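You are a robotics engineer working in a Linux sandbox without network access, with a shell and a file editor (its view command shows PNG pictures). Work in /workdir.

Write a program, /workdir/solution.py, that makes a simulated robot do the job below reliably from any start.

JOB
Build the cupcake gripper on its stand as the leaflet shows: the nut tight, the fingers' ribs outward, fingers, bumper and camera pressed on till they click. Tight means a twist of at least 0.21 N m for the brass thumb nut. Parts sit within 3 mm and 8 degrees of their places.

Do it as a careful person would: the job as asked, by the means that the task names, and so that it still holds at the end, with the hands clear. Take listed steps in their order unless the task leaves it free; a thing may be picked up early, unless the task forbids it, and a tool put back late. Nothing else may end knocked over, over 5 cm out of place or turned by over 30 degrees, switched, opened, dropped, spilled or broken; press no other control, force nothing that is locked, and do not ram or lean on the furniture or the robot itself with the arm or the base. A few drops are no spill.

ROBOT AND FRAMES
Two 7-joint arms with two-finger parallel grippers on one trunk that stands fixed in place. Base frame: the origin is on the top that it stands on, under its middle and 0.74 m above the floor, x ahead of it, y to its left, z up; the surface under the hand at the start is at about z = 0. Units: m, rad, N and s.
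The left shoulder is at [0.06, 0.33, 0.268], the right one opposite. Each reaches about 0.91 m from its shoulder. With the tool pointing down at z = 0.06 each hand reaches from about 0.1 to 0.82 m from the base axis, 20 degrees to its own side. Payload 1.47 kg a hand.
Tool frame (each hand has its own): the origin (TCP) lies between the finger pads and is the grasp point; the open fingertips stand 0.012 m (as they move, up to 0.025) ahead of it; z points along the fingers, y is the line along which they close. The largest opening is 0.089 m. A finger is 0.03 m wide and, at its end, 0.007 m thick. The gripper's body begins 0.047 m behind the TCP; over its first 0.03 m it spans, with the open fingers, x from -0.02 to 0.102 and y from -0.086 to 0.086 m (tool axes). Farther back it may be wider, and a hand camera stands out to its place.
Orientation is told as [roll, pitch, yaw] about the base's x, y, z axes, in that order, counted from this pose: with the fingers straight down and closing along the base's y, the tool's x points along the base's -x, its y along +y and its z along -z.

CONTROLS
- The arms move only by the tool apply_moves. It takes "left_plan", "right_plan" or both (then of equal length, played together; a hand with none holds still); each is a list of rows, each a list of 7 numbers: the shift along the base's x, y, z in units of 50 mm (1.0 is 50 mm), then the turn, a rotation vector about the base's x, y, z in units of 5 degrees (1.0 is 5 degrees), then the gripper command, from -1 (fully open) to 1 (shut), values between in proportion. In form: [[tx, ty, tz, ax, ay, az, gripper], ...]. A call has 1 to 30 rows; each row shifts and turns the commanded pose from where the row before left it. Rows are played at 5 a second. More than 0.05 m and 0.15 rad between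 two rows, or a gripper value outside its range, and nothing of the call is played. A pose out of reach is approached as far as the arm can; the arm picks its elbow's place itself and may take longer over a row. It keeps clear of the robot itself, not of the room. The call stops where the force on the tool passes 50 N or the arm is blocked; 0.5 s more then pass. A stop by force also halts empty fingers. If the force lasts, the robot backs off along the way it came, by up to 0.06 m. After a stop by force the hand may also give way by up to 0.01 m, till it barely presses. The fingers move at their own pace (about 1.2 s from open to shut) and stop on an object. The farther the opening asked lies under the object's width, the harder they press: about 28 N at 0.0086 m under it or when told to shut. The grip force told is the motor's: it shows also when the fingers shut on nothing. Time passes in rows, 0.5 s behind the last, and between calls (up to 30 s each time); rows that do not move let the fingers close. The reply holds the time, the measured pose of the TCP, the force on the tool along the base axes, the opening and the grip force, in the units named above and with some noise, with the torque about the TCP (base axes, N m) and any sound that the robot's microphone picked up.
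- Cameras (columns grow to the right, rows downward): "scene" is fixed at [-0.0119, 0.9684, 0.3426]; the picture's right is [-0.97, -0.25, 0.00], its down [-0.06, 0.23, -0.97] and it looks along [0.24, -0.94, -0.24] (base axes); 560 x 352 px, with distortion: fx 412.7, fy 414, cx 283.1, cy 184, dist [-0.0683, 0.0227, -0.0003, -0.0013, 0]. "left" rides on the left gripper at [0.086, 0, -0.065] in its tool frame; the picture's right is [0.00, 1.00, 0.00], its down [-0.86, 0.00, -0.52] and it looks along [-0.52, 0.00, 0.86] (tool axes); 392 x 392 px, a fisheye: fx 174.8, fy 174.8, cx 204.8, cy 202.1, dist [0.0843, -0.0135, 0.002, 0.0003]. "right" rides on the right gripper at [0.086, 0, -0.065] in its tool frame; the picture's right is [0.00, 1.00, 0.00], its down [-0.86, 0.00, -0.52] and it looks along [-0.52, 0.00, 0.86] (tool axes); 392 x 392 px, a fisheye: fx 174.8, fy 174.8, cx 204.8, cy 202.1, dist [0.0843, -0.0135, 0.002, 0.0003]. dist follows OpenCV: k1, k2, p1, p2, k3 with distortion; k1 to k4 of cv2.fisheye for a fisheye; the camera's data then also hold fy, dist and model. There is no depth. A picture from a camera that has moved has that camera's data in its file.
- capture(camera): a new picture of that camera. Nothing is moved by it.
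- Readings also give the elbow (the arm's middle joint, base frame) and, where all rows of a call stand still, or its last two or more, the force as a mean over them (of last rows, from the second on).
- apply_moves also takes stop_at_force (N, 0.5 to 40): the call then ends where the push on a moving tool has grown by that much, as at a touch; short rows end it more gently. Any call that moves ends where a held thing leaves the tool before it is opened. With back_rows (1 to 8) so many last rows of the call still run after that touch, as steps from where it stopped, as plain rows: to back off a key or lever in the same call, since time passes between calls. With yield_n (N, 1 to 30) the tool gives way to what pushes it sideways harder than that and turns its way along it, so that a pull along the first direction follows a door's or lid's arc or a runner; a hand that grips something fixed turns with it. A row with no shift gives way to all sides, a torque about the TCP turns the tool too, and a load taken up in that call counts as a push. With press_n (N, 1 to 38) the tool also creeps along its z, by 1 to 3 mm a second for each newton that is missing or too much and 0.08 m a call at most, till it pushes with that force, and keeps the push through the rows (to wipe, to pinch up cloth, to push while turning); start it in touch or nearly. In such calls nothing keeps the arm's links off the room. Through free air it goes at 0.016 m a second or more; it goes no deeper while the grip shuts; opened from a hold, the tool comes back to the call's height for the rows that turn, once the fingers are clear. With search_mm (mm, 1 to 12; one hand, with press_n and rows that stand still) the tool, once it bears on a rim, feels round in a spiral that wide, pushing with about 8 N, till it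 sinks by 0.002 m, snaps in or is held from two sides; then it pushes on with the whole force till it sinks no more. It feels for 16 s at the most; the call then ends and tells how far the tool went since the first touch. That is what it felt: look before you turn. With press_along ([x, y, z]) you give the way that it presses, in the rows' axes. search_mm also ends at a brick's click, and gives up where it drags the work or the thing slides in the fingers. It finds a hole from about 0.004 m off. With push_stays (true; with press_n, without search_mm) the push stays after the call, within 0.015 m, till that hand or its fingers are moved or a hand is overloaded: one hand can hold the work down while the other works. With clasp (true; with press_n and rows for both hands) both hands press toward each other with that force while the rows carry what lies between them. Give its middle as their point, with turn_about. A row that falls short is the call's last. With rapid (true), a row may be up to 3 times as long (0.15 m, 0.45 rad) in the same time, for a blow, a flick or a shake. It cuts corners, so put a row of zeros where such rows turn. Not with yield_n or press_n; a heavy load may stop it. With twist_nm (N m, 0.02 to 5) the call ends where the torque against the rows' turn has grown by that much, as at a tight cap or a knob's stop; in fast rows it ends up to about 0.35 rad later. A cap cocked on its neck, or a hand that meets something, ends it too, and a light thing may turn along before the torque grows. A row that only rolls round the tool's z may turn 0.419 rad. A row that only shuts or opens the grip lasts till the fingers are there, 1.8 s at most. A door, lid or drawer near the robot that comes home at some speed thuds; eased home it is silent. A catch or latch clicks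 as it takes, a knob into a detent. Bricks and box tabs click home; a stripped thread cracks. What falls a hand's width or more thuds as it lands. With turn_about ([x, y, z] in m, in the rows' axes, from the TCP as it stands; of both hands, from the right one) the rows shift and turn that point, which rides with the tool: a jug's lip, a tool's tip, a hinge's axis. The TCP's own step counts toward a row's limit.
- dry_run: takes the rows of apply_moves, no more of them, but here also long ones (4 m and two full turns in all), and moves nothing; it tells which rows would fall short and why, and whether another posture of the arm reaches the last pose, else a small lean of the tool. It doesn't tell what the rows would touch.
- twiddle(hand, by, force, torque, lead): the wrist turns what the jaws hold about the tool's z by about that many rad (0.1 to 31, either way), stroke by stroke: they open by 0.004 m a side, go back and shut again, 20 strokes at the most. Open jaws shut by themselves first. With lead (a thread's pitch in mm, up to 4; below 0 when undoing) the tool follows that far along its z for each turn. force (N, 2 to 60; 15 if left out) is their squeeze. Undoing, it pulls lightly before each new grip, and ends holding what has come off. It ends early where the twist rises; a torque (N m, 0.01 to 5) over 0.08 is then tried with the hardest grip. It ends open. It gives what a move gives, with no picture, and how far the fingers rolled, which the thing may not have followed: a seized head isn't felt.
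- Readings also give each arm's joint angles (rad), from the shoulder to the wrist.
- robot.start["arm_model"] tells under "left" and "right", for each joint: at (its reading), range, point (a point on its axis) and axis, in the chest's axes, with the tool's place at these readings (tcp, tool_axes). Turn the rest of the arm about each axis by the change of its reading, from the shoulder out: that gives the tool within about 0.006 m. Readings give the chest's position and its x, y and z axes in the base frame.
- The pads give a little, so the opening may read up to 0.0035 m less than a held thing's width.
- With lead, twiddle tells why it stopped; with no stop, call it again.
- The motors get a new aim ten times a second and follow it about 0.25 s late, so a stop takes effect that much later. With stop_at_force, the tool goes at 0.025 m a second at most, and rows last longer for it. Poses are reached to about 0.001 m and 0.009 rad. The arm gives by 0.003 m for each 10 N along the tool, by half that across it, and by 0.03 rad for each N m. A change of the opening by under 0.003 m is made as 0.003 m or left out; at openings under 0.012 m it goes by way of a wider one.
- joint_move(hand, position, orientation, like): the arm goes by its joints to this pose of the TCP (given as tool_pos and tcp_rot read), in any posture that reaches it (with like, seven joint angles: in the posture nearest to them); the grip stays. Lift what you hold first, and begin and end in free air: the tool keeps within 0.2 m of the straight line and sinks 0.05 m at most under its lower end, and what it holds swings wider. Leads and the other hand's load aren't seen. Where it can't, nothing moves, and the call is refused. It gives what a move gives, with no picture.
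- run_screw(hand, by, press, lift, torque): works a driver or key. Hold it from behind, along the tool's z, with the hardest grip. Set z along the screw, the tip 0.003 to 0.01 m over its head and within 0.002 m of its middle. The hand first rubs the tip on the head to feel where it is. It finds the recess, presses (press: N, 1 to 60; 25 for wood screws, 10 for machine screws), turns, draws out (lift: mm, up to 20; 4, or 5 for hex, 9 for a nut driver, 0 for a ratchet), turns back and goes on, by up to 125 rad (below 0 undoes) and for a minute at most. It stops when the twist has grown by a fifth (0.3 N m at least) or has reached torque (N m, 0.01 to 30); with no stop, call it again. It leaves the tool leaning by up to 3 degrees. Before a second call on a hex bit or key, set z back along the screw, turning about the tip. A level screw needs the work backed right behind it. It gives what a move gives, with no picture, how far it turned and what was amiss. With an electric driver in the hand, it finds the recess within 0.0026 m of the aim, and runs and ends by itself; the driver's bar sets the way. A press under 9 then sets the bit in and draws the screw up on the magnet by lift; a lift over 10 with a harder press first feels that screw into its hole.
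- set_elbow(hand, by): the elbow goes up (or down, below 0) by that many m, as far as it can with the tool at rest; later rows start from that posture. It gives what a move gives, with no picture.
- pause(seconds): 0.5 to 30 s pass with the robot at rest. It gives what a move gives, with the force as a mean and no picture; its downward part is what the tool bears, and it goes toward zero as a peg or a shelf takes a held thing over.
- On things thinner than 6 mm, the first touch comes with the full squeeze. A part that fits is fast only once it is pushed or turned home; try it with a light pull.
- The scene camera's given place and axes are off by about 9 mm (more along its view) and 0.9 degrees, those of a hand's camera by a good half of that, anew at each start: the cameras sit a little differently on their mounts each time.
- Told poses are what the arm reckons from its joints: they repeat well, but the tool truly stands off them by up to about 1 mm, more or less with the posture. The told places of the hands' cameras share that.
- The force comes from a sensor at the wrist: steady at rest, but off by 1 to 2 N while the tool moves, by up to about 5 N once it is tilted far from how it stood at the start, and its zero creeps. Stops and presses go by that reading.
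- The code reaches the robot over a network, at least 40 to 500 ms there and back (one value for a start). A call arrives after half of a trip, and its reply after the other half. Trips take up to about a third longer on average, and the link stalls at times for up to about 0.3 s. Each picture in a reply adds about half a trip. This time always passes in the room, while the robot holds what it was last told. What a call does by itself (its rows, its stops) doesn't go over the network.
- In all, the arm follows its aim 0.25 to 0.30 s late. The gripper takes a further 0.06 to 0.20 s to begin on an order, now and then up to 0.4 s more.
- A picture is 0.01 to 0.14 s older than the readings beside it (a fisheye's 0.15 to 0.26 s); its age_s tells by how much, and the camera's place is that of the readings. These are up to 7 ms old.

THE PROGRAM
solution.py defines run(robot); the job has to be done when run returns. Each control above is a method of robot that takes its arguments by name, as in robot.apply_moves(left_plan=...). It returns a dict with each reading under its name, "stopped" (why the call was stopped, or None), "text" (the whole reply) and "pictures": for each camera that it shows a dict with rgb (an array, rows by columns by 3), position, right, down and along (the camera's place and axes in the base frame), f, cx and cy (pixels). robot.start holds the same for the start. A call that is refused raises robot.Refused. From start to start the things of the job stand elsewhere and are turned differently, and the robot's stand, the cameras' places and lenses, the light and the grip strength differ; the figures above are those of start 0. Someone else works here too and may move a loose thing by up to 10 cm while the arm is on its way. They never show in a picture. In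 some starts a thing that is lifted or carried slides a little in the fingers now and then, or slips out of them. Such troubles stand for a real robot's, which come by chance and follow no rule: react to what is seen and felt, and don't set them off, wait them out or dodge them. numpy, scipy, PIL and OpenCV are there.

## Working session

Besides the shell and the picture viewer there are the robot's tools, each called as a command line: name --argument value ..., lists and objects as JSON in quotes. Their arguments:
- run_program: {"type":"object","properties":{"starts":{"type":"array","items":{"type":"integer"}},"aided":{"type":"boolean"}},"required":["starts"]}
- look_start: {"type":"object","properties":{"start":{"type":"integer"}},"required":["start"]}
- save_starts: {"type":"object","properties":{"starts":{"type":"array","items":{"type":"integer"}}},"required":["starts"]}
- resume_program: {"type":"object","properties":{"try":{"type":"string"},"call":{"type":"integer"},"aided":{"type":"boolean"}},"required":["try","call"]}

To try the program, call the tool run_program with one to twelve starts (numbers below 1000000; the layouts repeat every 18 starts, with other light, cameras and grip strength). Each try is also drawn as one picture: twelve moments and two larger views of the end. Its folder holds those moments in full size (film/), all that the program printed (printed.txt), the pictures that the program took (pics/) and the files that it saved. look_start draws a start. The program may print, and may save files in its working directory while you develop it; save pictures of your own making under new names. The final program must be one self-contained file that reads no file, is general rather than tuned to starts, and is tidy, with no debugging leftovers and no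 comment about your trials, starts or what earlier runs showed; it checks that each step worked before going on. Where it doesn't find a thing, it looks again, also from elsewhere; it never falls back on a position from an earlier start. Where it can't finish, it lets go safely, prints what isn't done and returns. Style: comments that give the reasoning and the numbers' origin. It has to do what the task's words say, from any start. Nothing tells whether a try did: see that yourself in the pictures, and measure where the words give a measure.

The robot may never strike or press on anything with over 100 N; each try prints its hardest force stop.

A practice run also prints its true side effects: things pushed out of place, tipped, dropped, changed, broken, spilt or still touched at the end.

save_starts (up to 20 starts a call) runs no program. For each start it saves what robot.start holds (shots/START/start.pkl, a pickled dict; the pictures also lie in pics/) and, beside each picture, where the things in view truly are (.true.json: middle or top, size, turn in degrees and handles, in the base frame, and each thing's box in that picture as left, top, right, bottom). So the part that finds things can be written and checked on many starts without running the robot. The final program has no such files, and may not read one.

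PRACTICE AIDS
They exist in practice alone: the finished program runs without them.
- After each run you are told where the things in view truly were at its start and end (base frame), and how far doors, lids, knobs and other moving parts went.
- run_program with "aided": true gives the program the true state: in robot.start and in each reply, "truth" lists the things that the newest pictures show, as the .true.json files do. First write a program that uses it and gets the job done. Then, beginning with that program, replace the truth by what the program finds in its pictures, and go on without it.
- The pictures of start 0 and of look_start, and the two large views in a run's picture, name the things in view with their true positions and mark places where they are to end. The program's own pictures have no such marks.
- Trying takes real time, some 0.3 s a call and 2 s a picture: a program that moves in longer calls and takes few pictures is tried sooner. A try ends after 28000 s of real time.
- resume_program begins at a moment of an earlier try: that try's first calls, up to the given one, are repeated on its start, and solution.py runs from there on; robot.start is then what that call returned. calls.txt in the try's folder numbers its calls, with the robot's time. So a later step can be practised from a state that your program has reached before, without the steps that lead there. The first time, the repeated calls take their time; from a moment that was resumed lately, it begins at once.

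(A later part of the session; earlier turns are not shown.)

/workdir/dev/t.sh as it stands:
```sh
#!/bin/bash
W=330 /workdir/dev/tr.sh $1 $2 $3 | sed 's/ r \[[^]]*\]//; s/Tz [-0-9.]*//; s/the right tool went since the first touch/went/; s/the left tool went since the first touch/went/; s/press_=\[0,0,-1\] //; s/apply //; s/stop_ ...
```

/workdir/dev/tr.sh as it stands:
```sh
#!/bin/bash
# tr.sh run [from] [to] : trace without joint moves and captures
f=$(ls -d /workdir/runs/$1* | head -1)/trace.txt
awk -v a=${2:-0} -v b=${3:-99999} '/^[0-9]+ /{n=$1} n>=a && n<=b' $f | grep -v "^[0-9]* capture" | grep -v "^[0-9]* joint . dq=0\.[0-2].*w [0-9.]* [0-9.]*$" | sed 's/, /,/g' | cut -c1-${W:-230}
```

run_program --starts '[48,49,51,52,53,54,55,56,57,58,59,60]' --aided true

```text
start 48: the program ran to its end; ended at 1112 s after 545 calls; force stops 0; side effects: none; picture: runs/026_start48/film.png
truly, at the start (base frame, m): orange cross hub middle [0.495, 0.158, 0.008], turned 102.0 degrees; white finger mount middle [0.49, 0.488, 0.019], turned -155.0 degrees; white finger mount middle [0.374, 0.328, 0.019], turned -97.0 degrees; white finger mount middle [0.692, 0.242, 0.019], turned 170.0 degrees; white finger mount middle [0.282, 0.031, 0.019], turned -127.0 degrees; red clamp disc middle [0.297, 0.175, 0.005], turned 33.0 degrees; brass thumb nut middle [0.232, 0.246, 0.008], turned -56.0 degrees; green palm bumper middle [0.216, 0.107, 0.009], turned -168.0 degrees; black camera middle [0.2, -0.23, 0.012], turned 80.0 degrees; blue finger middle [0.33, -0.027, 0.011], turned -158.0 degrees; blue finger middle [0.022, 0.188, 0.011], turned 106.0 degrees; blue finger middle [0.017, -0.131, 0.011], turned -112.0 degrees; blue finger middle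 [0.209, -0.074, 0.011], turned 28.0 degrees; parts board middle [0.463, 0.322, 0.008], turned -135.0 degrees; cupcake gripper leaflet middle [0.551, -0.098, 0.133], turned -135.0 degrees
truly, at the end (base frame, m): orange cross hub middle [0.361, 0.092, 0.074], turned 135.0 degrees; white finger mount middle [0.391, 0.063, 0.087], turned -44.0 degrees; white finger mount middle [0.332, 0.121, 0.087], turned 136.0 degrees; red clamp disc middle [0.361, 0.092, 0.091], turned 3.0 degrees; green palm bumper middle [0.361, 0.092, 0.123], turned 162.0 degrees; black camera middle [0.281, 0.092, 0.062], turned -98.0 degrees; blue finger middle [0.331, 0.122, 0.136], turned 136.0 degrees; blue finger middle [0.391, 0.062, 0.136], turned -45.0 degrees; blue finger middle [0.391, 0.123, 0.136], turned 46.0 degrees; blue finger middle [0.331, 0.063, 0.136], turned -134.0 degrees
[384] Trying again: there is less room at the finger than it seemed.
[539] The gripper is built.
[545] calls 545 pics 78 cpu 77

start 49: the program ran to its end; ended at 1287 s after 632 calls; force stops 0; side effects: none; picture: runs/026_start49/film.png
truly, at the start (base frame, m): orange cross hub middle [0.397, 0.107, 0.008], turned -42.0 degrees; white finger mount middle [0.334, 0.277, 0.019], turned 19.0 degrees; white finger mount middle [0.541, 0.256, 0.019], turned -89.0 degrees; white finger mount middle [0.177, 0.175, 0.019], turned -5.0 degrees; white finger mount middle [0.428, -0.031, 0.019], turned 65.0 degrees; red clamp disc middle [0.571, -0.363, 0.005], turned 99.0 degrees; brass thumb nut middle [0.296, -0.234, 0.008], turned -95.0 degrees; green palm bumper middle [0.411, -0.287, 0.009], turned -170.0 degrees; black camera middle [0.23, 0.002, 0.012], turned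 175.0 degrees; blue finger middle [0.202, -0.109, 0.011], turned 61.0 degrees; blue finger middle [0.399, -0.183, 0.011], turned 19.0 degrees; blue finger middle [0.329, -0.151, 0.011], turned -147.0 degrees; blue finger middle [0.15, -0.232, 0.011], turned -135.0 degrees; cupcake gripper leaflet middle [0.609, -0.03, 0.133], turned -90.0 degrees; parts board middle [0.25, 0.205, 0.008], turned -90.0 degrees
truly, at the end (base frame, m): orange cross hub middle [0.34, -0.03, 0.074], turned -89.0 degrees; white finger mount middle [0.34, -0.071, 0.087], turned -91.0 degrees; white finger mount middle [0.299, -0.03, 0.087], turned -179.0 degrees; white finger mount middle [0.382, -0.029, 0.087], turned 0.0 degrees; white finger mount middle [0.34, 0.012, 0.087], turned 91.0 degrees; red clamp disc middle [0.34, -0.03, 0.091], turned 147.0 degrees; brass thumb nut middle [0.34, -0.03, 0.104], turned -119.0 degrees; green palm bumper middle [0.34, -0.03, 0.123], turned -155.0 degrees; black camera middle [0.284, -0.086, 0.062], turned -22.0 degrees; blue finger middle [0.383, -0.028, 0.136], turned 0.0 degrees; blue finger middle [0.298, -0.03, 0.136], turned -179.0 degrees; blue finger middle [0.34, -0.072, 0.136], turned -90.0 degrees; blue finger middle [0.34, 0.012, 0.136], turned 91.0 degrees
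[335] Trying again: the finger has slid by 5 mm in the jaws.
[502] Trying again: the finger has slid by 5 mm in the jaws.
[543] Trying again: the camera is no longer held as it was.
[627] The gripper is built.
[632] calls 632 pics 92 cpu 73

start 51: the program ran to its end; ended at 1252 s after 602 calls; force stops 0; side effects: none; picture: runs/026_start51/film.png
truly, at the start (base frame, m): orange cross hub middle [0.288, 0.044, 0.008], turned 176.0 degrees; white finger mount middle [0.1, -0.198, 0.019], turned -172.0 degrees; white finger mount middle [0.138, 0.207, 0.019], turned 90.0 degrees; white finger mount middle [0.045, 0.141, 0.019], turned -59.0 degrees; white finger mount middle [0.019, -0.183, 0.019], turned -98.0 degrees; red clamp disc middle [0.71, -0.155, 0.005], turned -146.0 degrees; brass thumb nut middle [0.226, -0.184, 0.008], turned -118.0 degrees; green palm bumper middle [0.549, -0.393, 0.009], turned 172.0 degrees; black camera middle [0.581, -0.217, 0.012], turned 129.0 degrees; blue finger middle [0.607, -0.508, 0.011], turned -86.0 degrees; blue finger middle [0.518, -0.231, 0.011], turned 41.0 degrees; blue finger middle [0.782, -0.242, 0.011], turned 21.0 degrees; blue finger middle [0.405, -0.537, 0.011], turned -167.0 degrees; cupcake gripper leaflet middle [0.571, 0.072, 0.133], turned -45.0 degrees; parts board middle [0.173, -0.032, 0.008], turned -45.0 degrees
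truly, at the end (base frame, m): orange cross hub middle [0.403, -0.134, 0.074], turned 136.0 degrees; white finger mount middle [0.374, -0.164, 0.087], turned -134.0 degrees; white finger mount middle [0.432, -0.163, 0.087], turned -45.0 degrees; white finger mount middle [0.432, -0.104, 0.087], turned 45.0 degrees; white finger mount middle [0.373, -0.105, 0.087], turned 135.0 degrees; red clamp disc middle [0.402, -0.134, 0.091], turned -21.0 degrees; green palm bumper middle [0.403, -0.134, 0.123], turned -160.0 degrees; black camera middle [0.403, -0.214, 0.062], turned -91.0 degrees; blue finger middle [0.373, -0.105, 0.136], turned 136.0 degrees; blue finger middle [0.432, -0.164, 0.136], turned -44.0 degrees; blue finger middle [0.432, -0.103, 0.136], turned 45.0 degrees; blue finger middle [0.373, -0.165, 0.136], turned -134.0 degrees; scrap tray middle [-0.332, 0.672, 0.015], turned -45.0 degrees
[65] Trying again: the left arm stopped on its way: it fell short.
[68] Trying again: the left arm stopped on its way: it fell short.
[596] The gripper is built.
[600] calls 600 pics 82 cpu 84

start 52: the program ran to its end; ended at 1433 s after 670 calls; force stops 0; side effects: none; picture: runs/026_start52/film.png
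truly, at the start (base frame, m): orange cross hub middle [0.447, 0.127, 0.008], turned -170.0 degrees; white finger mount middle [0.188, 0.138, 0.019], turned -18.0 degrees; white finger mount middle [0.138, 0.016, 0.019], turned 88.0 degrees; white finger mount middle [0.337, 0.22, 0.019], turned -100.0 degrees; white finger mount middle [0.186, -0.247, 0.019], turned -95.0 degrees; red clamp disc middle [0.245, -0.433, 0.005], turned 115.0 degrees; brass thumb nut middle [0.434, -0.335, 0.008], turned -132.0 degrees; green palm bumper middle [0.164, -0.341, 0.009], turned 14.0 degrees; black camera middle [0.302, -0.287, 0.012], turned -103.0 degrees; blue finger middle [0.367, -0.473, 0.011], turned 89.0 degrees; blue finger middle [0.441, -0.188, 0.011], turned -11.0 degrees; blue finger middle [0.156, -0.138, 0.011], turned -174.0 degrees; blue finger middle [0.356, -0.358, 0.011], turned 8.0 degrees; cupcake gripper leaflet middle [0.59, -0.182, 0.133], turned -90.0 degrees; parts board middle [0.25, 0.055, 0.008], turned -90.0 degrees
truly, at the end (base frame, m): orange cross hub middle [0.34, -0.18, 0.074], turned 179.0 degrees; white finger mount middle [0.341, -0.139, 0.087], turned 89.0 degrees; white finger mount middle [0.382, -0.181, 0.087], turned 0.0 degrees; white finger mount middle [0.299, -0.18, 0.087], turned 179.0 degrees; white finger mount middle [0.34, -0.222, 0.087], turned -91.0 degrees; red clamp disc middle [0.34, -0.18, 0.091], turned -135.0 degrees; brass thumb nut middle [0.34, -0.18, 0.104], turned -133.0 degrees; green palm bumper middle [0.34, -0.18, 0.123], turned 28.0 degrees; black camera middle [0.284, -0.236, 0.062], turned 33.0 degrees; blue finger middle [0.298, -0.18, 0.136], turned 179.0 degrees; blue finger middle [0.34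, -0.223, 0.136], turned -91.0 degrees; blue finger middle [0.341, -0.138, 0.136], turned 90.0 degrees; blue finger middle [0.383, -0.181, 0.136], turned -1.0 degrees
[207] Trying again: the jaws shut to 0.0 mm on the disc.
[216] Trying again: the disc is no longer held as it was.
[301] Trying again: the arm fell short.
[597] Trying again: the camera is not where it was.
[664] The gripper is built.
[670] calls 670 pics 91 cpu 81

start 53: the program ran to its end; ended at 1373 s after 601 calls; force stops 0; side effects: none; picture: runs/026_start53/film.png
truly, at the start (base frame, m): orange cross hub middle [0.347, 0.283, 0.008], turned -117.0 degrees; white finger mount middle [0.075, 0.142, 0.019], turned -25.0 degrees; white finger mount middle [0.344, 0.423, 0.019], turned 31.0 degrees; white finger mount middle [0.138, 0.184, 0.019], turned 93.0 degrees; white finger mount middle [0.103, 0.433, 0.019], turned 29.0 degrees; red clamp disc middle [0.355, -0.123, 0.005], turned -151.0 degrees; brass thumb nut middle [0.229, 0.002, 0.008], turned -169.0 degrees; green palm bumper middle [0.2, -0.061, 0.009], turned 157.0 degrees; black camera middle [0.016, -0.122, 0.012], turned -158.0 degrees; blue finger middle [0.262, -0.212, 0.011], turned 63.0 degrees; blue finger middle [0.123, -0.054, 0.011], turned -56.0 degrees; blue finger middle [0.418, 0.032, 0.011], turned -1.0 degrees; blue finger middle [0.301, -0.021, 0.011], turned -18.0 degrees; cupcake gripper leaflet middle [0.559, 0.12, 0.133], turned -90.0 degrees; parts board middle [0.2, 0.355, 0.008], turned -90.0 degrees
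truly, at the end (base frame, m): orange cross hub middle [0.29, 0.12, 0.074], turned -88.0 degrees; white finger mount middle [0.291, 0.079, 0.087], turned -88.0 degrees; white finger mount middle [0.332, 0.122, 0.087], turned 2.0 degrees; white finger mount middle [0.248, 0.12, 0.087], turned -178.0 degrees; white finger mount middle [0.289, 0.162, 0.087], turned 90.0 degrees; red clamp disc middle [0.29, 0.12, 0.091], turned -136.0 degrees; brass thumb nut middle [0.29, 0.12, 0.104], turned 110.0 degrees; green palm bumper middle [0.29, 0.12, 0.123], turned 170.0 degrees; black camera middle [0.234, 0.064, 0.062], turned -10.0 degrees; blue finger middle [0.247, 0.12, 0.136], turned -178.0 degrees; blue finger middle [0.289, 0.163, 0.136], turned 92.0 degrees; blue finger middle [0.333, 0.122, 0.136], turned 1.0 degrees; blue finger middle [0.291, 0.078, 0.136], turned -89.0 degrees
[55] Trying again: the right arm stopped on its way: stopped (right hand): the held thing left the tool; the commanded pose is now the measured one.
[339] Trying again: the finger has slid by 5 mm in the jaws.
[562] Trying again: the right arm stopped on its way: stopped (right hand): the held thing left the tool; the commanded pose is now the measured one.
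[595] The gripper is built.
[600] calls 600 pics 84 cpu 74

start 54: the program ran to its end; ended at 1501 s after 760 calls; force stops 0; side effects: none; picture: runs/026_start54/film.png
truly, at the start (base frame, m): orange cross hub middle [0.393, 0.222, 0.008], turned 82.0 degrees; white finger mount middle [0.118, 0.465, 0.019], turned -123.0 degrees; white finger mount middle [0.351, 0.345, 0.019], turned 111.0 degrees; white finger mount middle [0.454, 0.088, 0.019], turned 90.0 degrees; white finger mount middle [0.196, 0.14, 0.019], turned 57.0 degrees; red clamp disc middle [0.116, -0.035, 0.005], turned -21.0 degrees; brass thumb nut middle [0.506, -0.17, 0.008], turned 98.0 degrees; green palm bumper middle [0.423, -0.167, 0.009], turned 175.0 degrees; black camera middle [0.429, -0.019, 0.012], turned -115.0 degrees; blue finger middle [0.129, 0.041, 0.011], turned -88.0 degrees; blue finger middle [0.351, -0.359, 0.011], turned 60.0 degrees; blue finger middle [0.33, -0.051, 0.011], turned -160.0 degrees; blue finger middle [0.216, -0.102, 0.011], turned 107.0 degrees; parts board middle [0.25, 0.305, 0.008], turned -90.0 degrees; cupcake gripper leaflet middle [0.608, 0.083, 0.133], turned -90.0 degrees
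truly, at the end (base frame, m): orange cross hub middle [0.34, 0.07, 0.074], turned 90.0 degrees; white finger mount middle [0.34, 0.028, 0.087], turned -89.0 degrees; white finger mount middle [0.298, 0.069, 0.087], turned -180.0 degrees; white finger mount middle [0.341, 0.111, 0.087], turned 90.0 degrees; white finger mount middle [0.382, 0.07, 0.087], turned 0.0 degrees; red clamp disc middle [0.34, 0.069, 0.091], turned 21.0 degrees; brass thumb nut middle [0.34, 0.07, 0.104], turned 112.0 degrees; green palm bumper middle [0.34, 0.07, 0.123], turned -166.0 degrees; black camera middle [0.284, 0.014, 0.062], turned -15.0 degrees; blue finger middle [0.383, 0.07, 0.136], turned 0.0 degrees; blue finger middle [0.341, 0.112, 0.136], turned 90.0 degrees; blue finger middle [0.34, 0.028, 0.136], turned -90.0 degrees; blue finger middle [0.298, 0.069, 0.136], turned -180.0 degrees
[53] Trying again: the hub did not go home.
[182] Trying again: the mount has slid by 5 mm in the jaws.
[233] Trying again: the mount is not where it was.
[513] Trying again: the finger has slid by 5 mm in the jaws.
[682] Trying again: the finger has slid by 8 mm in the jaws.
[755] The gripper is built.
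[760] calls 760 pics 106 cpu 80

start 55: the program ran to its end; ended at 1362 s after 694 calls; force stops 0; side effects: none; picture: runs/026_start55/film.png
truly, at the start (base frame, m): orange cross hub middle [0.39, 0.084, 0.008], turned 6.0 degrees; white finger mount middle [0.297, 0.208, 0.02], turned 164.0 degrees; white finger mount middle [0.111, 0.196, 0.019], turned -23.0 degrees; white finger mount middle [0.138, 0.065, 0.019], turned -90.0 degrees; white finger mount middle [0.341, -0.189, 0.019], turned 126.0 degrees; red clamp disc middle [0.183, -0.14, 0.005], turned 10.0 degrees; brass thumb nut middle [0.278, -0.353, 0.008], turned -50.0 degrees; green palm bumper middle [0.363, -0.363, 0.009], turned 161.0 degrees; black camera middle [0.479, -0.053, 0.012], turned 155.0 degrees; blue finger middle [0.221, -0.002, 0.011], turned 57.0 degrees; blue finger middle [0.331, -0.255, 0.011], turned 74.0 degrees; blue finger middle [0.209, -0.489, 0.011], turned -79.0 degrees; blue finger middle [0.429, -0.388, 0.011], turned 157.0 degrees; parts board middle [0.25, 0.155, 0.008], turned -90.0 degrees; cupcake gripper leaflet middle [0.603, -0.077, 0.133], turned -91.0 degrees
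truly, at the end (base frame, m): orange cross hub middle [0.34, -0.079, 0.074], turned 1.0 degrees; white finger mount middle [0.298, -0.08, 0.087], turned -178.0 degrees; white finger mount middle [0.341, -0.12, 0.087], turned -89.0 degrees; red clamp disc middle [0.34, -0.079, 0.091], turned 22.0 degrees; brass thumb nut middle [0.34, -0.08, 0.104], turned -69.0 degrees; green palm bumper middle [0.34, -0.08, 0.123], turned -154.0 degrees; black camera middle [0.284, -0.136, 0.062], turned 58.0 degrees; blue finger middle [0.341, -0.121, 0.136], turned -89.0 degrees; blue finger middle [0.339, -0.038, 0.136], turned 92.0 degrees; blue finger middle [0.297, -0.08, 0.136], turned -178.0 degrees
[43] Trying again: the hub is not where it was.
[45] Trying again: the hub is not where it was.
[278] Trying again: the hand touched something on its way in.
[294] Trying again: the hand touched something on its way in.
[310] Trying again: the hand touched something on its way in.
[378] Trying again: the finger has slid by 6 mm in the jaws.
[579] Trying again: the finger has slid by 8 mm in the jaws.
[689] The gripper is built.
[694] calls 694 pics 98 cpu 74

start 56: the program ran to its end; ended at 1186 s after 564 calls; force stops 0; side effects: none; picture: runs/026_start56/film.png
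truly, at the start (base frame, m): orange cross hub middle [0.431, 0.274, 0.008], turned 175.0 degrees; white finger mount middle [0.167, 0.207, 0.019], turned 114.0 degrees; white finger mount middle [0.143, 0.018, 0.019], turned 32.0 degrees; white finger mount middle [0.361, -0.123, 0.019], turned -173.0 degrees; white finger mount middle [0.396, 0.146, 0.019], turned 39.0 degrees; red clamp disc middle [0.273, -0.138, 0.005], turned 85.0 degrees; brass thumb nut middle [0.418, -0.353, 0.008], turned 144.0 degrees; green palm bumper middle [0.371, -0.174, 0.009], turned -104.0 degrees; black camera middle [0.396, -0.47, 0.012], turned -48.0 degrees; blue finger middle [0.186, -0.277, 0.011], turned 52.0 degrees; blue finger middle [0.365, -0.257, 0.011], turned -151.0 degrees; blue finger middle [0.458, -0.02, 0.011], turned -20.0 degrees; blue finger middle [0.125, -0.159, 0.011], turned 117.0 degrees; cupcake gripper leaflet middle [0.607, -0.035, 0.133], turned -91.0 degrees
truly, at the end (base frame, m): orange cross hub middle [0.34, -0.029, 0.074], turned 179.0 degrees; white finger mount middle [0.299, -0.029, 0.087], turned 180.0 degrees; white finger mount middle [0.34, 0.011, 0.087], turned 89.0 degrees; white finger mount middle [0.34, -0.071, 0.087], turned -90.0 degrees; white finger mount middle [0.381, -0.03, 0.087], turned 0.0 degrees; red clamp disc middle [0.34, -0.03, 0.091], turned 129.0 degrees; brass thumb nut middle [0.34, -0.03, 0.104], turned 153.0 degrees; green palm bumper middle [0.34, -0.03, 0.123], turned -89.0 degrees; black camera middle [0.284, -0.086, 0.062], turned 98.0 degrees; blue finger middle [0.341, 0.012, 0.136], turned 90.0 degrees; blue finger middle [0.298, -0.029, 0.136], turned 180.0 degrees; blue finger middle [0.34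, -0.071, 0.136], turned -90.0 degrees; blue finger middle [0.382, -0.03, 0.136], turned 0.0 degrees
[558] The gripper is built.
[564] calls 564 pics 77 cpu 54

start 57: the program ran to its end; ended at 1141 s after 586 calls; force stops 0; side effects: none; picture: runs/026_start57/film.png
truly, at the start (base frame, m): orange cross hub middle [0.407, 0.241, 0.008], turned 105.0 degrees; white finger mount middle [0.266, 0.167, 0.019], turned 22.0 degrees; white finger mount middle [0.41, 0.389, 0.019], turned -117.0 degrees; white finger mount middle [0.104, 0.133, 0.019], turned -178.0 degrees; white finger mount middle [0.18, 0.076, 0.019], turned -159.0 degrees; red clamp disc middle [0.248, -0.075, 0.005], turned 20.0 degrees; brass thumb nut middle [0.424, -0.03, 0.008], turned 177.0 degrees; green palm bumper middle [0.123, -0.016, 0.009], turned 80.0 degrees; black camera middle [0.224, 0.014, 0.012], turned -171.0 degrees; blue finger middle [0.212, -0.158, 0.011], turned 64.0 degrees; blue finger middle [0.436, -0.142, 0.011], turned -111.0 degrees; blue finger middle [0.458, 0.069, 0.011], turned -42.0 degrees; blue finger middle [0.34, -0.078, 0.011], turned -179.0 degrees; cupcake gripper leaflet middle [0.609, 0.07, 0.133], turned -90.0 degrees; parts board middle [0.25, 0.305, 0.008], turned -90.0 degrees
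truly, at the end (base frame, m): orange cross hub middle [0.34, 0.07, 0.074], turned 90.0 degrees; white finger mount middle [0.382, 0.07, 0.087], turned 0.0 degrees; white finger mount middle [0.341, 0.029, 0.087], turned -90.0 degrees; white finger mount middle [0.34, 0.112, 0.087], turned 90.0 degrees; white finger mount middle [0.299, 0.07, 0.087], turned -179.0 degrees; red clamp disc middle [0.34, 0.07, 0.091], turned 34.0 degrees; brass thumb nut middle [0.34, 0.07, 0.104], turned 153.0 degrees; green palm bumper middle [0.34, 0.07, 0.123], turned 54.0 degrees; black camera middle [0.284, 0.014, 0.062], turned 133.0 degrees; blue finger middle [0.34, 0.113, 0.136], turned 91.0 degrees; blue finger middle [0.383, 0.07, 0.136], turned 0.0 degrees; blue finger middle [0.341, 0.028, 0.136], turned -90.0 degrees; blue finger middle [0.298, 0.07, 0.136], turned 179.0 degrees
[147] Trying again: the mount is not where it was.
[237] Trying again: the jaws shut to 0.0 mm on the bumper.
[529] Trying again: the camera is not where it was.
[579] The gripper is built.
[585] calls 585 pics 82 cpu 63

start 58: the program ran to its end; ended at 1236 s after 593 calls; force stops 0; side effects: none; picture: runs/026_start58/film.png
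truly, at the start (base frame, m): orange cross hub middle [0.401, 0.194, 0.008], turned -44.0 degrees; white finger mount middle [0.172, 0.146, 0.019], turned -104.0 degrees; white finger mount middle [0.125, -0.099, 0.019], turned -177.0 degrees; white finger mount middle [0.25, -0.139, 0.019], turned 116.0 degrees; white finger mount middle [0.439, -0.051, 0.019], turned 137.0 degrees; red clamp disc middle [0.23, -0.235, 0.005], turned 85.0 degrees; brass thumb nut middle [0.299, -0.232, 0.008], turned 50.0 degrees; green palm bumper middle [0.513, -0.436, 0.009], turned -125.0 degrees; black camera middle [0.377, -0.362, 0.012], turned 138.0 degrees; blue finger middle [0.21, -0.379, 0.011], turned 107.0 degrees; blue finger middle [0.474, -0.326, 0.011], turned 35.0 degrees; blue finger middle [0.212, -0.475, 0.011], turned -153.0 degrees; blue finger middle [0.416, -0.474, 0.011], turned -86.0 degrees; cupcake gripper leaflet middle [0.609, -0.049, 0.133], turned -92.0 degrees; parts board middle [0.25, 0.155, 0.008], turned -90.0 degrees
truly, at the end (base frame, m): orange cross hub middle [0.34, -0.08, 0.074], turned -90.0 degrees; white finger mount middle [0.341, -0.122, 0.087], turned -90.0 degrees; white finger mount middle [0.3, -0.081, 0.087], turned -180.0 degrees; white finger mount middle [0.34, -0.039, 0.087], turned 91.0 degrees; red clamp disc middle [0.34, -0.08, 0.091], turned 102.0 degrees; brass thumb nut middle [0.34, -0.08, 0.104], turned 34.0 degrees; green palm bumper middle [0.34, -0.08, 0.123], turned -79.0 degrees; black camera middle [0.284, -0.136, 0.062], turned 75.0 degrees; blue finger middle [0.341, -0.123, 0.136], turned -90.0 degrees; blue finger middle [0.383, -0.08, 0.136], turned 0.0 degrees; blue finger middle [0.34, -0.038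, 0.136], turned 90.0 degrees; blue finger middle [0.299, -0.081, 0.136], turned -179.0 degrees
[587] The gripper is built.
[593] calls 593 pics 81 cpu 61

start 59: the program ran to its end; ended at 1112 s after 484 calls; force stops 0; side effects: none; picture: runs/026_start59/film.png
truly, at the start (base frame, m): orange cross hub middle [0.391, 0.173, 0.008], turned -110.0 degrees; white finger mount middle [0.196, 0.255, 0.019], turned 90.0 degrees; white finger mount middle [0.379, 0.344, 0.019], turned -176.0 degrees; white finger mount middle [0.279, 0.402, 0.019], turned 118.0 degrees; white finger mount middle [0.432, -0.152, 0.019], turned -23.0 degrees; red clamp disc middle [0.292, -0.162, 0.005], turned -158.0 degrees; brass thumb nut middle [0.174, -0.251, 0.008], turned -18.0 degrees; green palm bumper middle [0.267, -0.293, 0.009], turned -175.0 degrees; black camera middle [0.256, -0.386, 0.012], turned -140.0 degrees; blue finger middle [0.089, -0.14, 0.011], turned 44.0 degrees; blue finger middle [0.4, -0.34, 0.011], turned -90.0 degrees; blue finger middle [0.177, -0.05, 0.011], turned -43.0 degrees; blue finger middle [0.412, -0.444, 0.011], turned -103.0 degrees; cupcake gripper leaflet middle [0.599, -0.035, 0.133], turned -89.0 degrees; parts board middle [0.25, 0.205, 0.008], turned -90.0 degrees
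truly, at the end (base frame, m): orange cross hub middle [0.34, -0.03, 0.074], turned -90.0 degrees; white finger mount middle [0.34, 0.011, 0.087], turned 90.0 degrees; white finger mount middle [0.298, -0.031, 0.087], turned 179.0 degrees; white finger mount middle [0.34, -0.072, 0.087], turned -90.0 degrees; white finger mount middle [0.381, -0.03, 0.087], turned 0.0 degrees; red clamp disc middle [0.34, -0.03, 0.091], turned -145.0 degrees; brass thumb nut middle [0.34, -0.03, 0.104], turned -20.0 degrees; green palm bumper middle [0.34, -0.03, 0.123], turned -162.0 degrees; black camera middle [0.284, -0.086, 0.062], turned 107.0 degrees; blue finger middle [0.34, -0.073, 0.136], turned -90.0 degrees; blue finger middle [0.34, 0.012, 0.136], turned 90.0 degrees; blue finger middle [0.382, -0.03, 0.136], turned 0.0 degrees; blue finger middle [0.297, -0.031, 0.136], turned 180.0 degrees
[70] Trying again: the mount is not where it was.
[185] Trying again: the arm fell short.
[477] The gripper is built.
[482] calls 482 pics 75 cpu 51

start 60: the program ran to its end; ended at 2106 s after 1002 calls; force stops 0; side effects: none; picture: runs/026_start60/film.png
truly, at the start (base frame, m): orange cross hub middle [0.317, 0.178, 0.008], turned 91.0 degrees; white finger mount middle [0.382, 0.295, 0.019], turned -121.0 degrees; white finger mount middle [0.201, -0.044, 0.019], turned -112.0 degrees; white finger mount middle [0.191, -0.276, 0.019], turned -40.0 degrees; white finger mount middle [0.089, 0.055, 0.019], turned 19.0 degrees; red clamp disc middle [0.292, -0.296, 0.005], turned 0.0 degrees; brass thumb nut middle [0.27, -0.194, 0.008], turned -84.0 degrees; green palm bumper middle [0.396, 0.01, 0.009], turned 50.0 degrees; black camera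 middle [0.163, -0.334, 0.012], turned -5.0 degrees; blue finger middle [0.294, 0.01, 0.011], turned 92.0 degrees; blue finger middle [0.084, -0.079, 0.011], turned 140.0 degrees; blue finger middle [0.396, -0.286, 0.011], turned -67.0 degrees; blue finger middle [0.386, -0.398, 0.011], turned -134.0 degrees; cupcake gripper leaflet middle [0.559, -0.08, 0.133], turned -90.0 degrees; parts board middle [0.2, 0.155, 0.008], turned -90.0 degrees
truly, at the end (base frame, m): orange cross hub middle [0.29, -0.08, 0.074], turned 90.0 degrees; white finger mount middle [0.29, -0.122, 0.087], turned -90.0 degrees; white finger mount middle [0.331, -0.08, 0.087], turned -1.0 degrees; white finger mount middle [0.291, -0.039, 0.087], turned 91.0 degrees; white finger mount middle [0.248, -0.079, 0.087], turned -179.0 degrees; red clamp disc middle [0.29, -0.08, 0.091], turned 19.0 degrees; brass thumb nut middle [0.29, -0.08, 0.104], turned -98.0 degrees; green palm bumper middle [0.29, -0.08, 0.123], turned 5.0 degrees; black camera middle [0.234, -0.136, 0.062], turned 114.0 degrees; blue finger middle [0.332, -0.08, 0.136], turned -1.0 degrees; blue finger middle [0.247, -0.079, 0.136], turned -179.0 degrees; blue finger middle [0.29, -0.122, 0.136], turned -90.0 degrees; blue finger middle [0.29, -0.038, 0.136], turned 90.0 degrees
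[149] Trying again: the arm fell short.
[158] Trying again: the arm fell short.
[239] Trying again: the mount has slid by 20 mm in the jaws.
[256] Trying again: the arm fell short.
[267] Trying again: the arm fell short.
[277] Trying again: the arm fell short.
[288] Trying again: the arm fell short.
[298] Trying again: the arm fell short.
[310] Trying again: the arm fell short.
[322] Trying again: the arm fell short.
[334] Trying again: the arm fell short.
[386] Trying again: the mount has slid by 23 mm in the jaws.
[411] Trying again: the mount has slid by 24 mm in the jaws.
[436] Trying again: the mount has slid by 23 mm in the jaws.
[462] Trying again: the mount has slid by 24 mm in the jaws.
[490] Trying again: the mount has slid by 25 mm in the jaws.
[514] Trying again: the mount has slid by 23 mm in the jaws.
[537] Trying again: the mount has slid by 23 mm in the jaws.
[562] Trying again: the mount has slid by 23 mm in the jaws.
[778] Trying again: the finger is not where it was.
[903] Trying again: the right arm stopped on its way: stopped (right hand): the held thing left the tool; the commanded pose is now the measured one.
[919] Trying again: the right arm stopped on its way: stopped (right hand): the held thing left the tool; the commanded pose is now the measured one.
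[996] The gripper is built.
[1001] calls 1001 pics 155 cpu 147
```

```bash
cd /workdir && W=300 dev/tr.sh 026_start60 136 160 | cut -c1-250;  dev/t.sh 026_start60 160 420 | grep -v "^[0-9]* [lr] " | cut -c1-160 | head -50
```

```text
    ~ mount@[191.0,-275.9,19.0] y-39 r0 d0.20 by 15.7  truth[0.0,-0.1,0.0] yaw-40.0 tilt0
CHOSE mount@[191.0,-275.9,19.0] y-39 r0 d0.20 left pinch0 lean0 open44 cost0.6/0.4 final=True goal[290.7,-124.5,68.0] cpu23
142 apply l n=3 d=[0.0,0.0,0.0] g=0.02 p [192.6,-277.0,101.2] r [-0.2,-0.1,140.7] F [-0.3,0.4,-0.4] Tz 0.0 w 43.2 0.0
    ~ mount@[190.6,-275.8,19.0] y-40 r0 d0.17 by 0.8  truth[0.4,-0.2,0.0] yaw-40.0 tilt0
    ~ disc@[291.2,-295.4,4.5] y0 r0 d0.17 by 0.3  truth[0.8,-0.6,0.5] yaw0.0 tilt0
    ~ camera@[162.6,-333.7,12.0] y-6 r1 d0.18 by 0.6  truth[0.4,-0.3,-0.0] yaw-5.0 tilt90
144 apply l stop_a=5 n=5 d=[-0.3,-0.3,-48.3] g=0.02 p [192.1,-277.2,52.4] r [0.2,0.3,139.7] F [-0.3,0.6,-0.1] Tz 0.0 w 43.2 0.0
145 apply l stop_a=5 n=5 d=[0.2,-0.1,-11.5] g=0.02 p [192.1,-277.5,44.7] r [0.2,-0.1,139.7] F [0.0,0.5,0.0] Tz 0.0 w 43.2 0.1
146 apply l stop_a=5 n=3 d=[0.2,0.2,-3.8] g=0.02 p [192.1,-277.5,44.8] r [0.2,-0.1,139.7] F [-0.2,0.4,-0.1] Tz 0.01 w 43.2 0.0
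147 apply l stop_a=5 n=3 d=[0.2,0.2,-3.9] g=0.02 p [192.1,-277.5,44.8] r [0.2,-0.1,139.7] F [-0.4,0.6,0.0] Tz 0.0 w 43.2 0.1
148 apply l n=5 d=[0.2,0.2,56.1] g=0.02 p [192.0,-277.4,101.1] r [-0.2,0.0,139.7] F [-0.1,0.4,-0.2] Tz 0.0 w 43.2 0.1
    ~ mount@[190.7,-276.0,19.0] y-40 r0 d0.17 by 0.2  truth[0.3,-0.0,0.0] yaw-40.0 tilt0
    ~ disc@[291.4,-295.4,4.5] y0 r0 d0.17 by 0.1  truth[0.6,-0.6,0.5] yaw0.0 tilt0
    ~ camera@[162.3,-333.5,12.0] y-6 r1 d0.18 by 0.5  truth[0.7,-0.5,-0.0] yaw-5.0 tilt90
PRINT Trying again: the arm fell short.
STATE 149 mount
CHOSE mount@[190.7,-276.0,19.0] y-40 r0 d0.17 left pinch0 lean0 open44 cost0.8/0.5 final=True goal[289.5,-34.5,68.0] cpu26
    ~ mount@[191.1,-275.9,19.0] y-41 r0 d0.17 by 0.7  truth[-0.1,-0.1,0.0] yaw-40.0 tilt0
    ~ camera@[163.5,-333.5,12.0] y-6 r1 d0.20 by 1.2  truth[-0.5,-0.5,-0.0] yaw-5.0 tilt90
153 apply l stop_a=5 n=5 d=[0.8,-0.1,-47.8] g=0.02 p [192.9,-277.3,53.4] r [0.0,0.0,-41.0] F [-0.4,0.5,-0.1] Tz 0.01 w 43.2 0.0
154 apply l stop_a=5 n=6 d=[-0.2,-0.1,-12.5] g=0.02 p [193.1,-277.5,44.2] r [0.0,0.0,-41.0] F [-0.2,0.5,-0.2] Tz 0.01 w 43.2 0.0
155 apply l stop_a=5 n=3 d=[-0.4,0.1,-3.3] g=0.02 p [193.1,-277.5,44.2] r [0.0,0.0,-41.0] F [-0.3,0.5,-0.2] Tz 0.0 w 43.2 0.0
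156 apply l stop_a=5 n=3 d=[-0.4,0.1,-3.3] g=0.02 p [193.1,-277.5,44.2] r [0.0,0.0,-41.0] F [-0.2,0.5,-0.2] Tz 0.0 w 43.2 0.2
157 apply l n=5 d=[-0.4,0.1,56.7] g=0.02 p [192.7,-277.8,101.4] r [-0.1,-0.1,-40.5] F [-0.5,0.4,-0.1] Tz 0.0 w 43.2 0.0
    ~ mount@[191.3,-275.6,19.0] y-40 r0 d0.17 by 0.5  truth[-0.3,-0.4,0.0] yaw-40.0 tilt0
    ~ camera@[163.4,-332.9,12.0] y-6 r1 d0.20 by 0.7  truth[-0.4,-1.1,-0.0] yaw-5.0 tilt90
PRINT Trying again: the arm fell short.
STATE 158 mount
CHOSE mount@[191.3,-275.6,19.0] y-40 r0 d0.17 left pinch0 lean10 open44 cost1.1/0.5 final=False goal[342.4,141.4,0.0] cpu28
    ~ mount@[191.1,-276.0,19.0] y-40 r0 d0.17 by 0.4  truth[-0.1,-0.0,0.0] yaw-40.0 tilt0
    ~ camera@[163.0,-333.7,12.0] y-6 r1 d0.19 by 1.2  truth[-0.0,-0.3,-0.0] yaw-5.0 tilt90
    HELD mount@[340.0,140.5,69.1] y30 r0 d0.00 tilt0  truth[0.0,0.5,-0.1] yaw30.0 tilt1
    ~ mount@[340.7,140.7,19.0] y29 r0 d0.17 by 1.3  truth[0.3,-0.7,0.0] yaw30.0 tilt0
STATE 177 mount
CHOSE mount@[340.7,140.7,19.0] y29 r0 d0.17 right pinch0 lean0 open44 cost0.1/0.5 final=True goal[289.5,-34.5,68.0] cpu30
    ~ mount@[382.0,295.1,19.0] y-121 r0 d0.19 by 1.2  truth[-0.0,-0.1,0.0] yaw-121.0 tilt0
    ~ mount@[340.6,140.4,19.0] y29 r0 d0.17 by 0.5  truth[0.4,-0.4,0.0] yaw30.0 tilt0
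    HELD mount@[289.5,-37.1,108.2] y91 r0 d0.00 tilt0  truth[0.5,-0.9,-0.2] yaw91.0 tilt0
INSPECT True mount@[290.2,-37.2,87.0] y90 r0 d0.17 [0.9 1. ]  truth[-0.2,-0.8,0.0] yaw91.0 tilt0 hub hub@[290.1,-79.5,73.5] y-0 r0 d0.16  truth[-0.1,-0.5,0.5] y
STATE 202 mount
CHOSE mount@[89.2,55.5,19.0] y18 r0 d0.16 right pinch0 lean0 open44 cost1.1/0.1 final=False goal[342.7,140.0,0.0] cpu33
    ~ mount@[88.7,55.0,19.0] y17 r0 d0.17 by 0.8  truth[0.3,-0.0,0.0] yaw19.0 tilt0
    HELD mount@[340.6,139.4,69.2] y-0 r0 d0.00 tilt0  truth[0.4,0.6,-0.2] yaw0.0 tilt0
    ~ bumper@[396.4,12.2,8.5] y0 r0 d0.20 by 0.7  truth[-0.4,-2.2,0.5] yaw50.0 tilt0
    ~ mount@[338.7,140.7,19.0] y0 r0 d0.17 by 1.1  truth[1.3,-0.7,0.0] yaw0.0 tilt0
STATE 219 mount
CHOSE mount@[338.7,140.7,19.0] y0 r0 d0.17 left pinch0 lean0 open44 cost0.8/0.4 final=True goal[289.9,-124.5,68.0] cpu36
    ~ mount@[339.5,140.6,19.0] y-0 r0 d0.17 by 0.8  truth[0.5,-0.6,0.0] yaw0.0 tilt0
    HELD mount@[289.5,-121.6,108.1] y-90 r0 d0.00 tilt0  truth[-0.5,-0.4,-3.1] yaw-90.0 tilt1
PRINT Trying again: the mount has slid by 20 mm in the jaws.
    HELD mount@[179.7,-240.0,69.0] y-60 r0 d0.00 tilt0  truth[10.3,-18.0,-3.0] yaw-60.0 tilt1
    ~ disc@[291.9,-295.0,4.5] y0 r0 d0.17 by 0.7  truth[0.1,-1.0,0.5] yaw0.0 tilt0
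    ~ camera@[162.7,-333.7,12.0] y-6 r1 d0.16 by 0.4  truth[0.3,-0.3,-0.0] yaw-5.0 tilt90
    ~ disc@[291.3,-295.1,4.5] y0 r0 d0.18 by 0.6  truth[0.7,-0.9,0.5] yaw0.0 tilt0
    ~ camera@[162.0,-333.7,12.0] y-6 r1 d0.17 by 0.9  truth[1.0,-0.3,-0.0] yaw-5.0 tilt90
    ~ mount@[189.8,-257.2,19.0] y-61 r0 d0.19 by 20.0  truth[0.2,-0.8,0.0] yaw-60.0 tilt0
STATE 247 mount
CHOSE mount@[189.8,-257.2,19.0] y-61 r0 d0.19 left pinch0 lean0 open44 cost0.0/0.4 final=True goal[289.9,-124.5,68.0] cpu40
    ~ disc@[291.2,-295.3,4.5] y0 r0 d0.18 by 0.2  truth[0.8,-0.7,0.5] yaw0.0 tilt0
    ~ camera@[161.8,-333.8,12.0] y-6 r1 d0.17 by 0.4  truth[1.2,-0.2,-0.0] yaw-5.0 tilt90
    ~ mount@[189.7,-257.2,19.0] y-61 r0 d0.17 by 0.1  truth[0.3,-0.8,0.0] yaw-60.0 tilt0
    ~ disc@[291.3,-295.0,4.5] y0 r0 d0.18 by 0.2  truth[0.7,-1.0,0.5] yaw0.0 tilt0
    ~ camera@[162.2,-333.7,12.0] y-6 r1 d0.17 by 0.5  truth[0.8,-0.3,-0.0] yaw-5.0 tilt90
    ~ mount@[189.8,-257.2,19.0] y-61 r0 d0.17 by 0.3  truth[0.2,-0.8,0.0] yaw-60.0 tilt0
PRINT Trying again: the arm fell short.
STATE 256 mount
CHOSE mount@[189.8,-257.2,19.0] y-61 r0 d0.17 left pinch0 lean0 open44 cost1.3/0.5 final=True goal[245.1,-79.3,68.0] cpu42
    ~ nut@[269.0,-192.5,8.0] y0 r0 d0.20 by 1.2  truth[1.0,-1.5,-0.0] yaw-84.0 tilt0
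    ~ mount@[189.9,-256.6,19.0] y-61 r0 d0.17 by 0.8  truth[0.1,-1.4,0.0] yaw-60.0 tilt0
    ~ nut@[269.5,-193.7,8.0] y0 r0 d0.20 by 1.2  truth[0.5,-0.3,-0.0] yaw-84.0 tilt0
    ~ mount@[190.6,-257.2,19.0] y-60 r0 d0.17 by 1.5  truth[-0.6,-0.8,0.0] yaw-60.0 tilt0
PRINT Trying again: the arm fell short.
STATE 267 mount
CHOSE mount@[190.6,-257.2,19.0] y-60 r0 d0.17 left pinch0 lean10 open44 cost2.1/0.5 final=False goal[342.4,141.4,0.0] cpu44
    ~ nut@[269.4,-193.2,8.0] y0 r0 d0.20 by 0.5  truth[0.6,-0.8,-0.0] yaw-84.0 tilt0
    ~ mount@[190.4,-257.0,19.0] y-60 r0 d0.17 by 0.4  truth[-0.4,-1.0,0.0] yaw-60.0 tilt0
    ~ nut@[269.2,-193.1,8.0] y0 r0 d0.20 by 0.2  truth[0.8,-0.9,-0.0] yaw-84.0 tilt0
    ~ mount@[190.3,-256.6,19.0] y-60 r0 d0.17 by 0.4  truth[-0.3,-1.4,0.0] yaw-60.0 tilt0
PRINT Trying again: the arm fell short.
```

```bash
cd /workdir && export OMP_NUM_THREADS=1 && cat tmp/held.py; grep -n "^14[4-6]\b" -A3 runs/026_start60/calls.txt | head -20; dev/t.sh 026_start60 340 600 | grep "CHOSE\|HELD\|PRINT" | cut -c1-130 | head -30; python3 tmp/held.py 026_start60:238 026_start60:385 026_start60:461
```

```text
exec(open('dev/rep.py').read())
ims=[]
for a in sys.argv[1:]:
    r,n=a.split(':'); D=loadrun(r); e=entry(D,int(n)); j=job_at(e['state']); j.robot.capture=lambda camera:{'pictures':{camera:e['pic']}}
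    hand,part,pinch,grip=j.held; tool=j.body.tool(hand); pose=tool@inverse(grip)
    s=Sight(j.body.view(hand),Thing(part.shape,pose).middle,part.shape.radius+0.025,part.kind.paints,j.scene.things(),level=1)
    seen=refine([s],part.shape,pose,np.r_[tool[:3,0],0,0,0][None])[0]
    print(a,e['n'],np.round(np.array([s.agreement(part.shape,pose),s.agreement(part.shape,seen)],float),2).tolist(),(seen-pose)[:3,3].round(4))
    ims+=[lab(x,f"{r} {e['n']}") for x in panel(s,[Thing(part.shape,pose),Thing(part.shape,seen)],N=300)]
wr('tmp/a.png',grid(ims,min(len(ims),6)))
144:144 288.3 s apply_moves
145:145 290.1 s apply_moves
146:146 291.6 s apply_moves
147-147 293.1 s apply_moves
148-148 294.9 s apply_moves
149-149 295.2 s capture
    HELD mount@[339.8,138.8,68.7] y120 r0 d0.00 tilt0  truth[-1.8,2.2,-2.7] yaw120.0 tilt4
CHOSE mount@[338.4,143.5,19.0] y120 r0 d0.16 left pinch0 lean0 open44 cost0.9/0.5 final=True goal[245.1,-79.3,68.0] cpu64
    HELD mount@[246.8,-79.3,107.8] y180 r0 d0.00 tilt0  truth[0.2,0.3,0.2] yaw180.0 tilt0
CHOSE mount@[382.0,295.1,19.0] y-121 r0 d0.19 left pinch0 lean0 open44 cost1.2/0.4 final=True goal[289.7,-124.5,68.0] cpu65
    HELD mount@[290.0,-122.2,108.0] y-90 r0 d0.00 tilt0  truth[0.0,-0.8,-0.0] yaw-90.0 tilt0
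PRINT Trying again: the mount has slid by 23 mm in the jaws.
    HELD mount@[340.7,140.5,68.5] y-30 r0 d0.00 tilt0  truth[20.3,-12.5,0.5] yaw-30.0 tilt0
CHOSE mount@[361.4,128.5,19.0] y-30 r0 d0.19 left pinch0 lean0 open44 cost0.5/0.4 final=True goal[289.7,-124.5,68.0] cpu68
    HELD mount@[290.0,-121.8,107.8] y-90 r0 d0.00 tilt0  truth[-0.0,0.8,0.2] yaw-90.0 tilt0
PRINT Trying again: the mount has slid by 24 mm in the jaws.
    HELD mount@[360.3,239.9,69.1] y-30 r0 d0.00 tilt0  truth[19.7,-10.9,-3.1] yaw-30.0 tilt1
CHOSE mount@[379.8,228.5,19.0] y-30 r0 d0.19 left pinch0 lean0 open44 cost0.8/0.4 final=True goal[289.7,-124.5,68.0] cpu71
    HELD mount@[289.7,-121.8,108.3] y-91 r0 d0.00 tilt0  truth[-0.7,-0.2,-0.3] yaw-91.0 tilt0
PRINT Trying again: the mount has slid by 23 mm in the jaws.
    HELD mount@[340.4,140.2,69.1] y-30 r0 d0.00 tilt0  truth[20.6,-12.2,-4.1] yaw-30.0 tilt2
CHOSE mount@[360.7,127.9,19.0] y-30 r0 d0.19 left pinch0 lean0 open44 cost0.5/0.4 final=True goal[289.7,-124.5,68.0] cpu74
    HELD mount@[289.9,-121.6,107.8] y-91 r0 d0.00 tilt0  truth[0.1,-0.4,0.2] yaw-90.0 tilt0
PRINT Trying again: the mount has slid by 24 mm in the jaws.
    HELD mount@[359.9,240.3,69.1] y0 r0 d0.00 tilt0  truth[24.1,0.7,-0.1] yaw0.0 tilt0
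CHOSE mount@[384.7,240.5,19.0] y-0 r0 d0.19 left pinch0 lean0 open44 cost0.8/0.4 final=True goal[289.7,-124.5,68.0] cpu77
    HELD mount@[290.3,-122.0,108.4] y-90 r0 d0.00 tilt1  truth[-0.3,1.0,-0.4] yaw-90.0 tilt1
PRINT Trying again: the mount has slid by 25 mm in the jaws.
    HELD mount@[340.5,140.6,69.4] y-60 r0 d0.00 tilt0  truth[11.5,-21.6,-0.4] yaw-60.0 tilt0
CHOSE mount@[352.0,118.9,19.0] y-60 r0 d0.19 left pinch0 lean0 open44 cost0.5/0.4 final=True goal[289.7,-124.5,68.0] cpu80
    HELD mount@[289.8,-122.0,108.0] y-91 r0 d0.00 tilt0  truth[-0.8,-1.0,0.0] yaw-91.0 tilt1
PRINT Trying again: the mount has slid by 23 mm in the jaws.
    HELD mount@[360.0,240.5,69.4] y-60 r0 d0.00 tilt0  truth[12.0,-20.5,0.6] yaw-60.0 tilt1
CHOSE mount@[372.1,219.9,19.0] y-60 r0 d0.19 left pinch0 lean0 open44 cost0.9/0.4 final=True goal[289.7,-124.5,68.0] cpu85
    HELD mount@[289.5,-122.1,108.3] y-90 r0 d0.00 tilt0  truth[-0.5,0.1,-0.3] yaw-90.0 tilt0
PRINT Trying again: the mount has slid by 23 mm in the jaws.
026_start60:238 238 [[0.64, 0.44], [0.73, 0.25]] [-0.      0.0201 -0.    ]
026_start60:385 385 [[0.61, 0.45], [0.77, 0.23]] [0.     0.0233 0.    ]
026_start60:461 461 [[0.62, 0.45], [0.78, 0.23]] [0.0002 0.0241 0.    ]
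```

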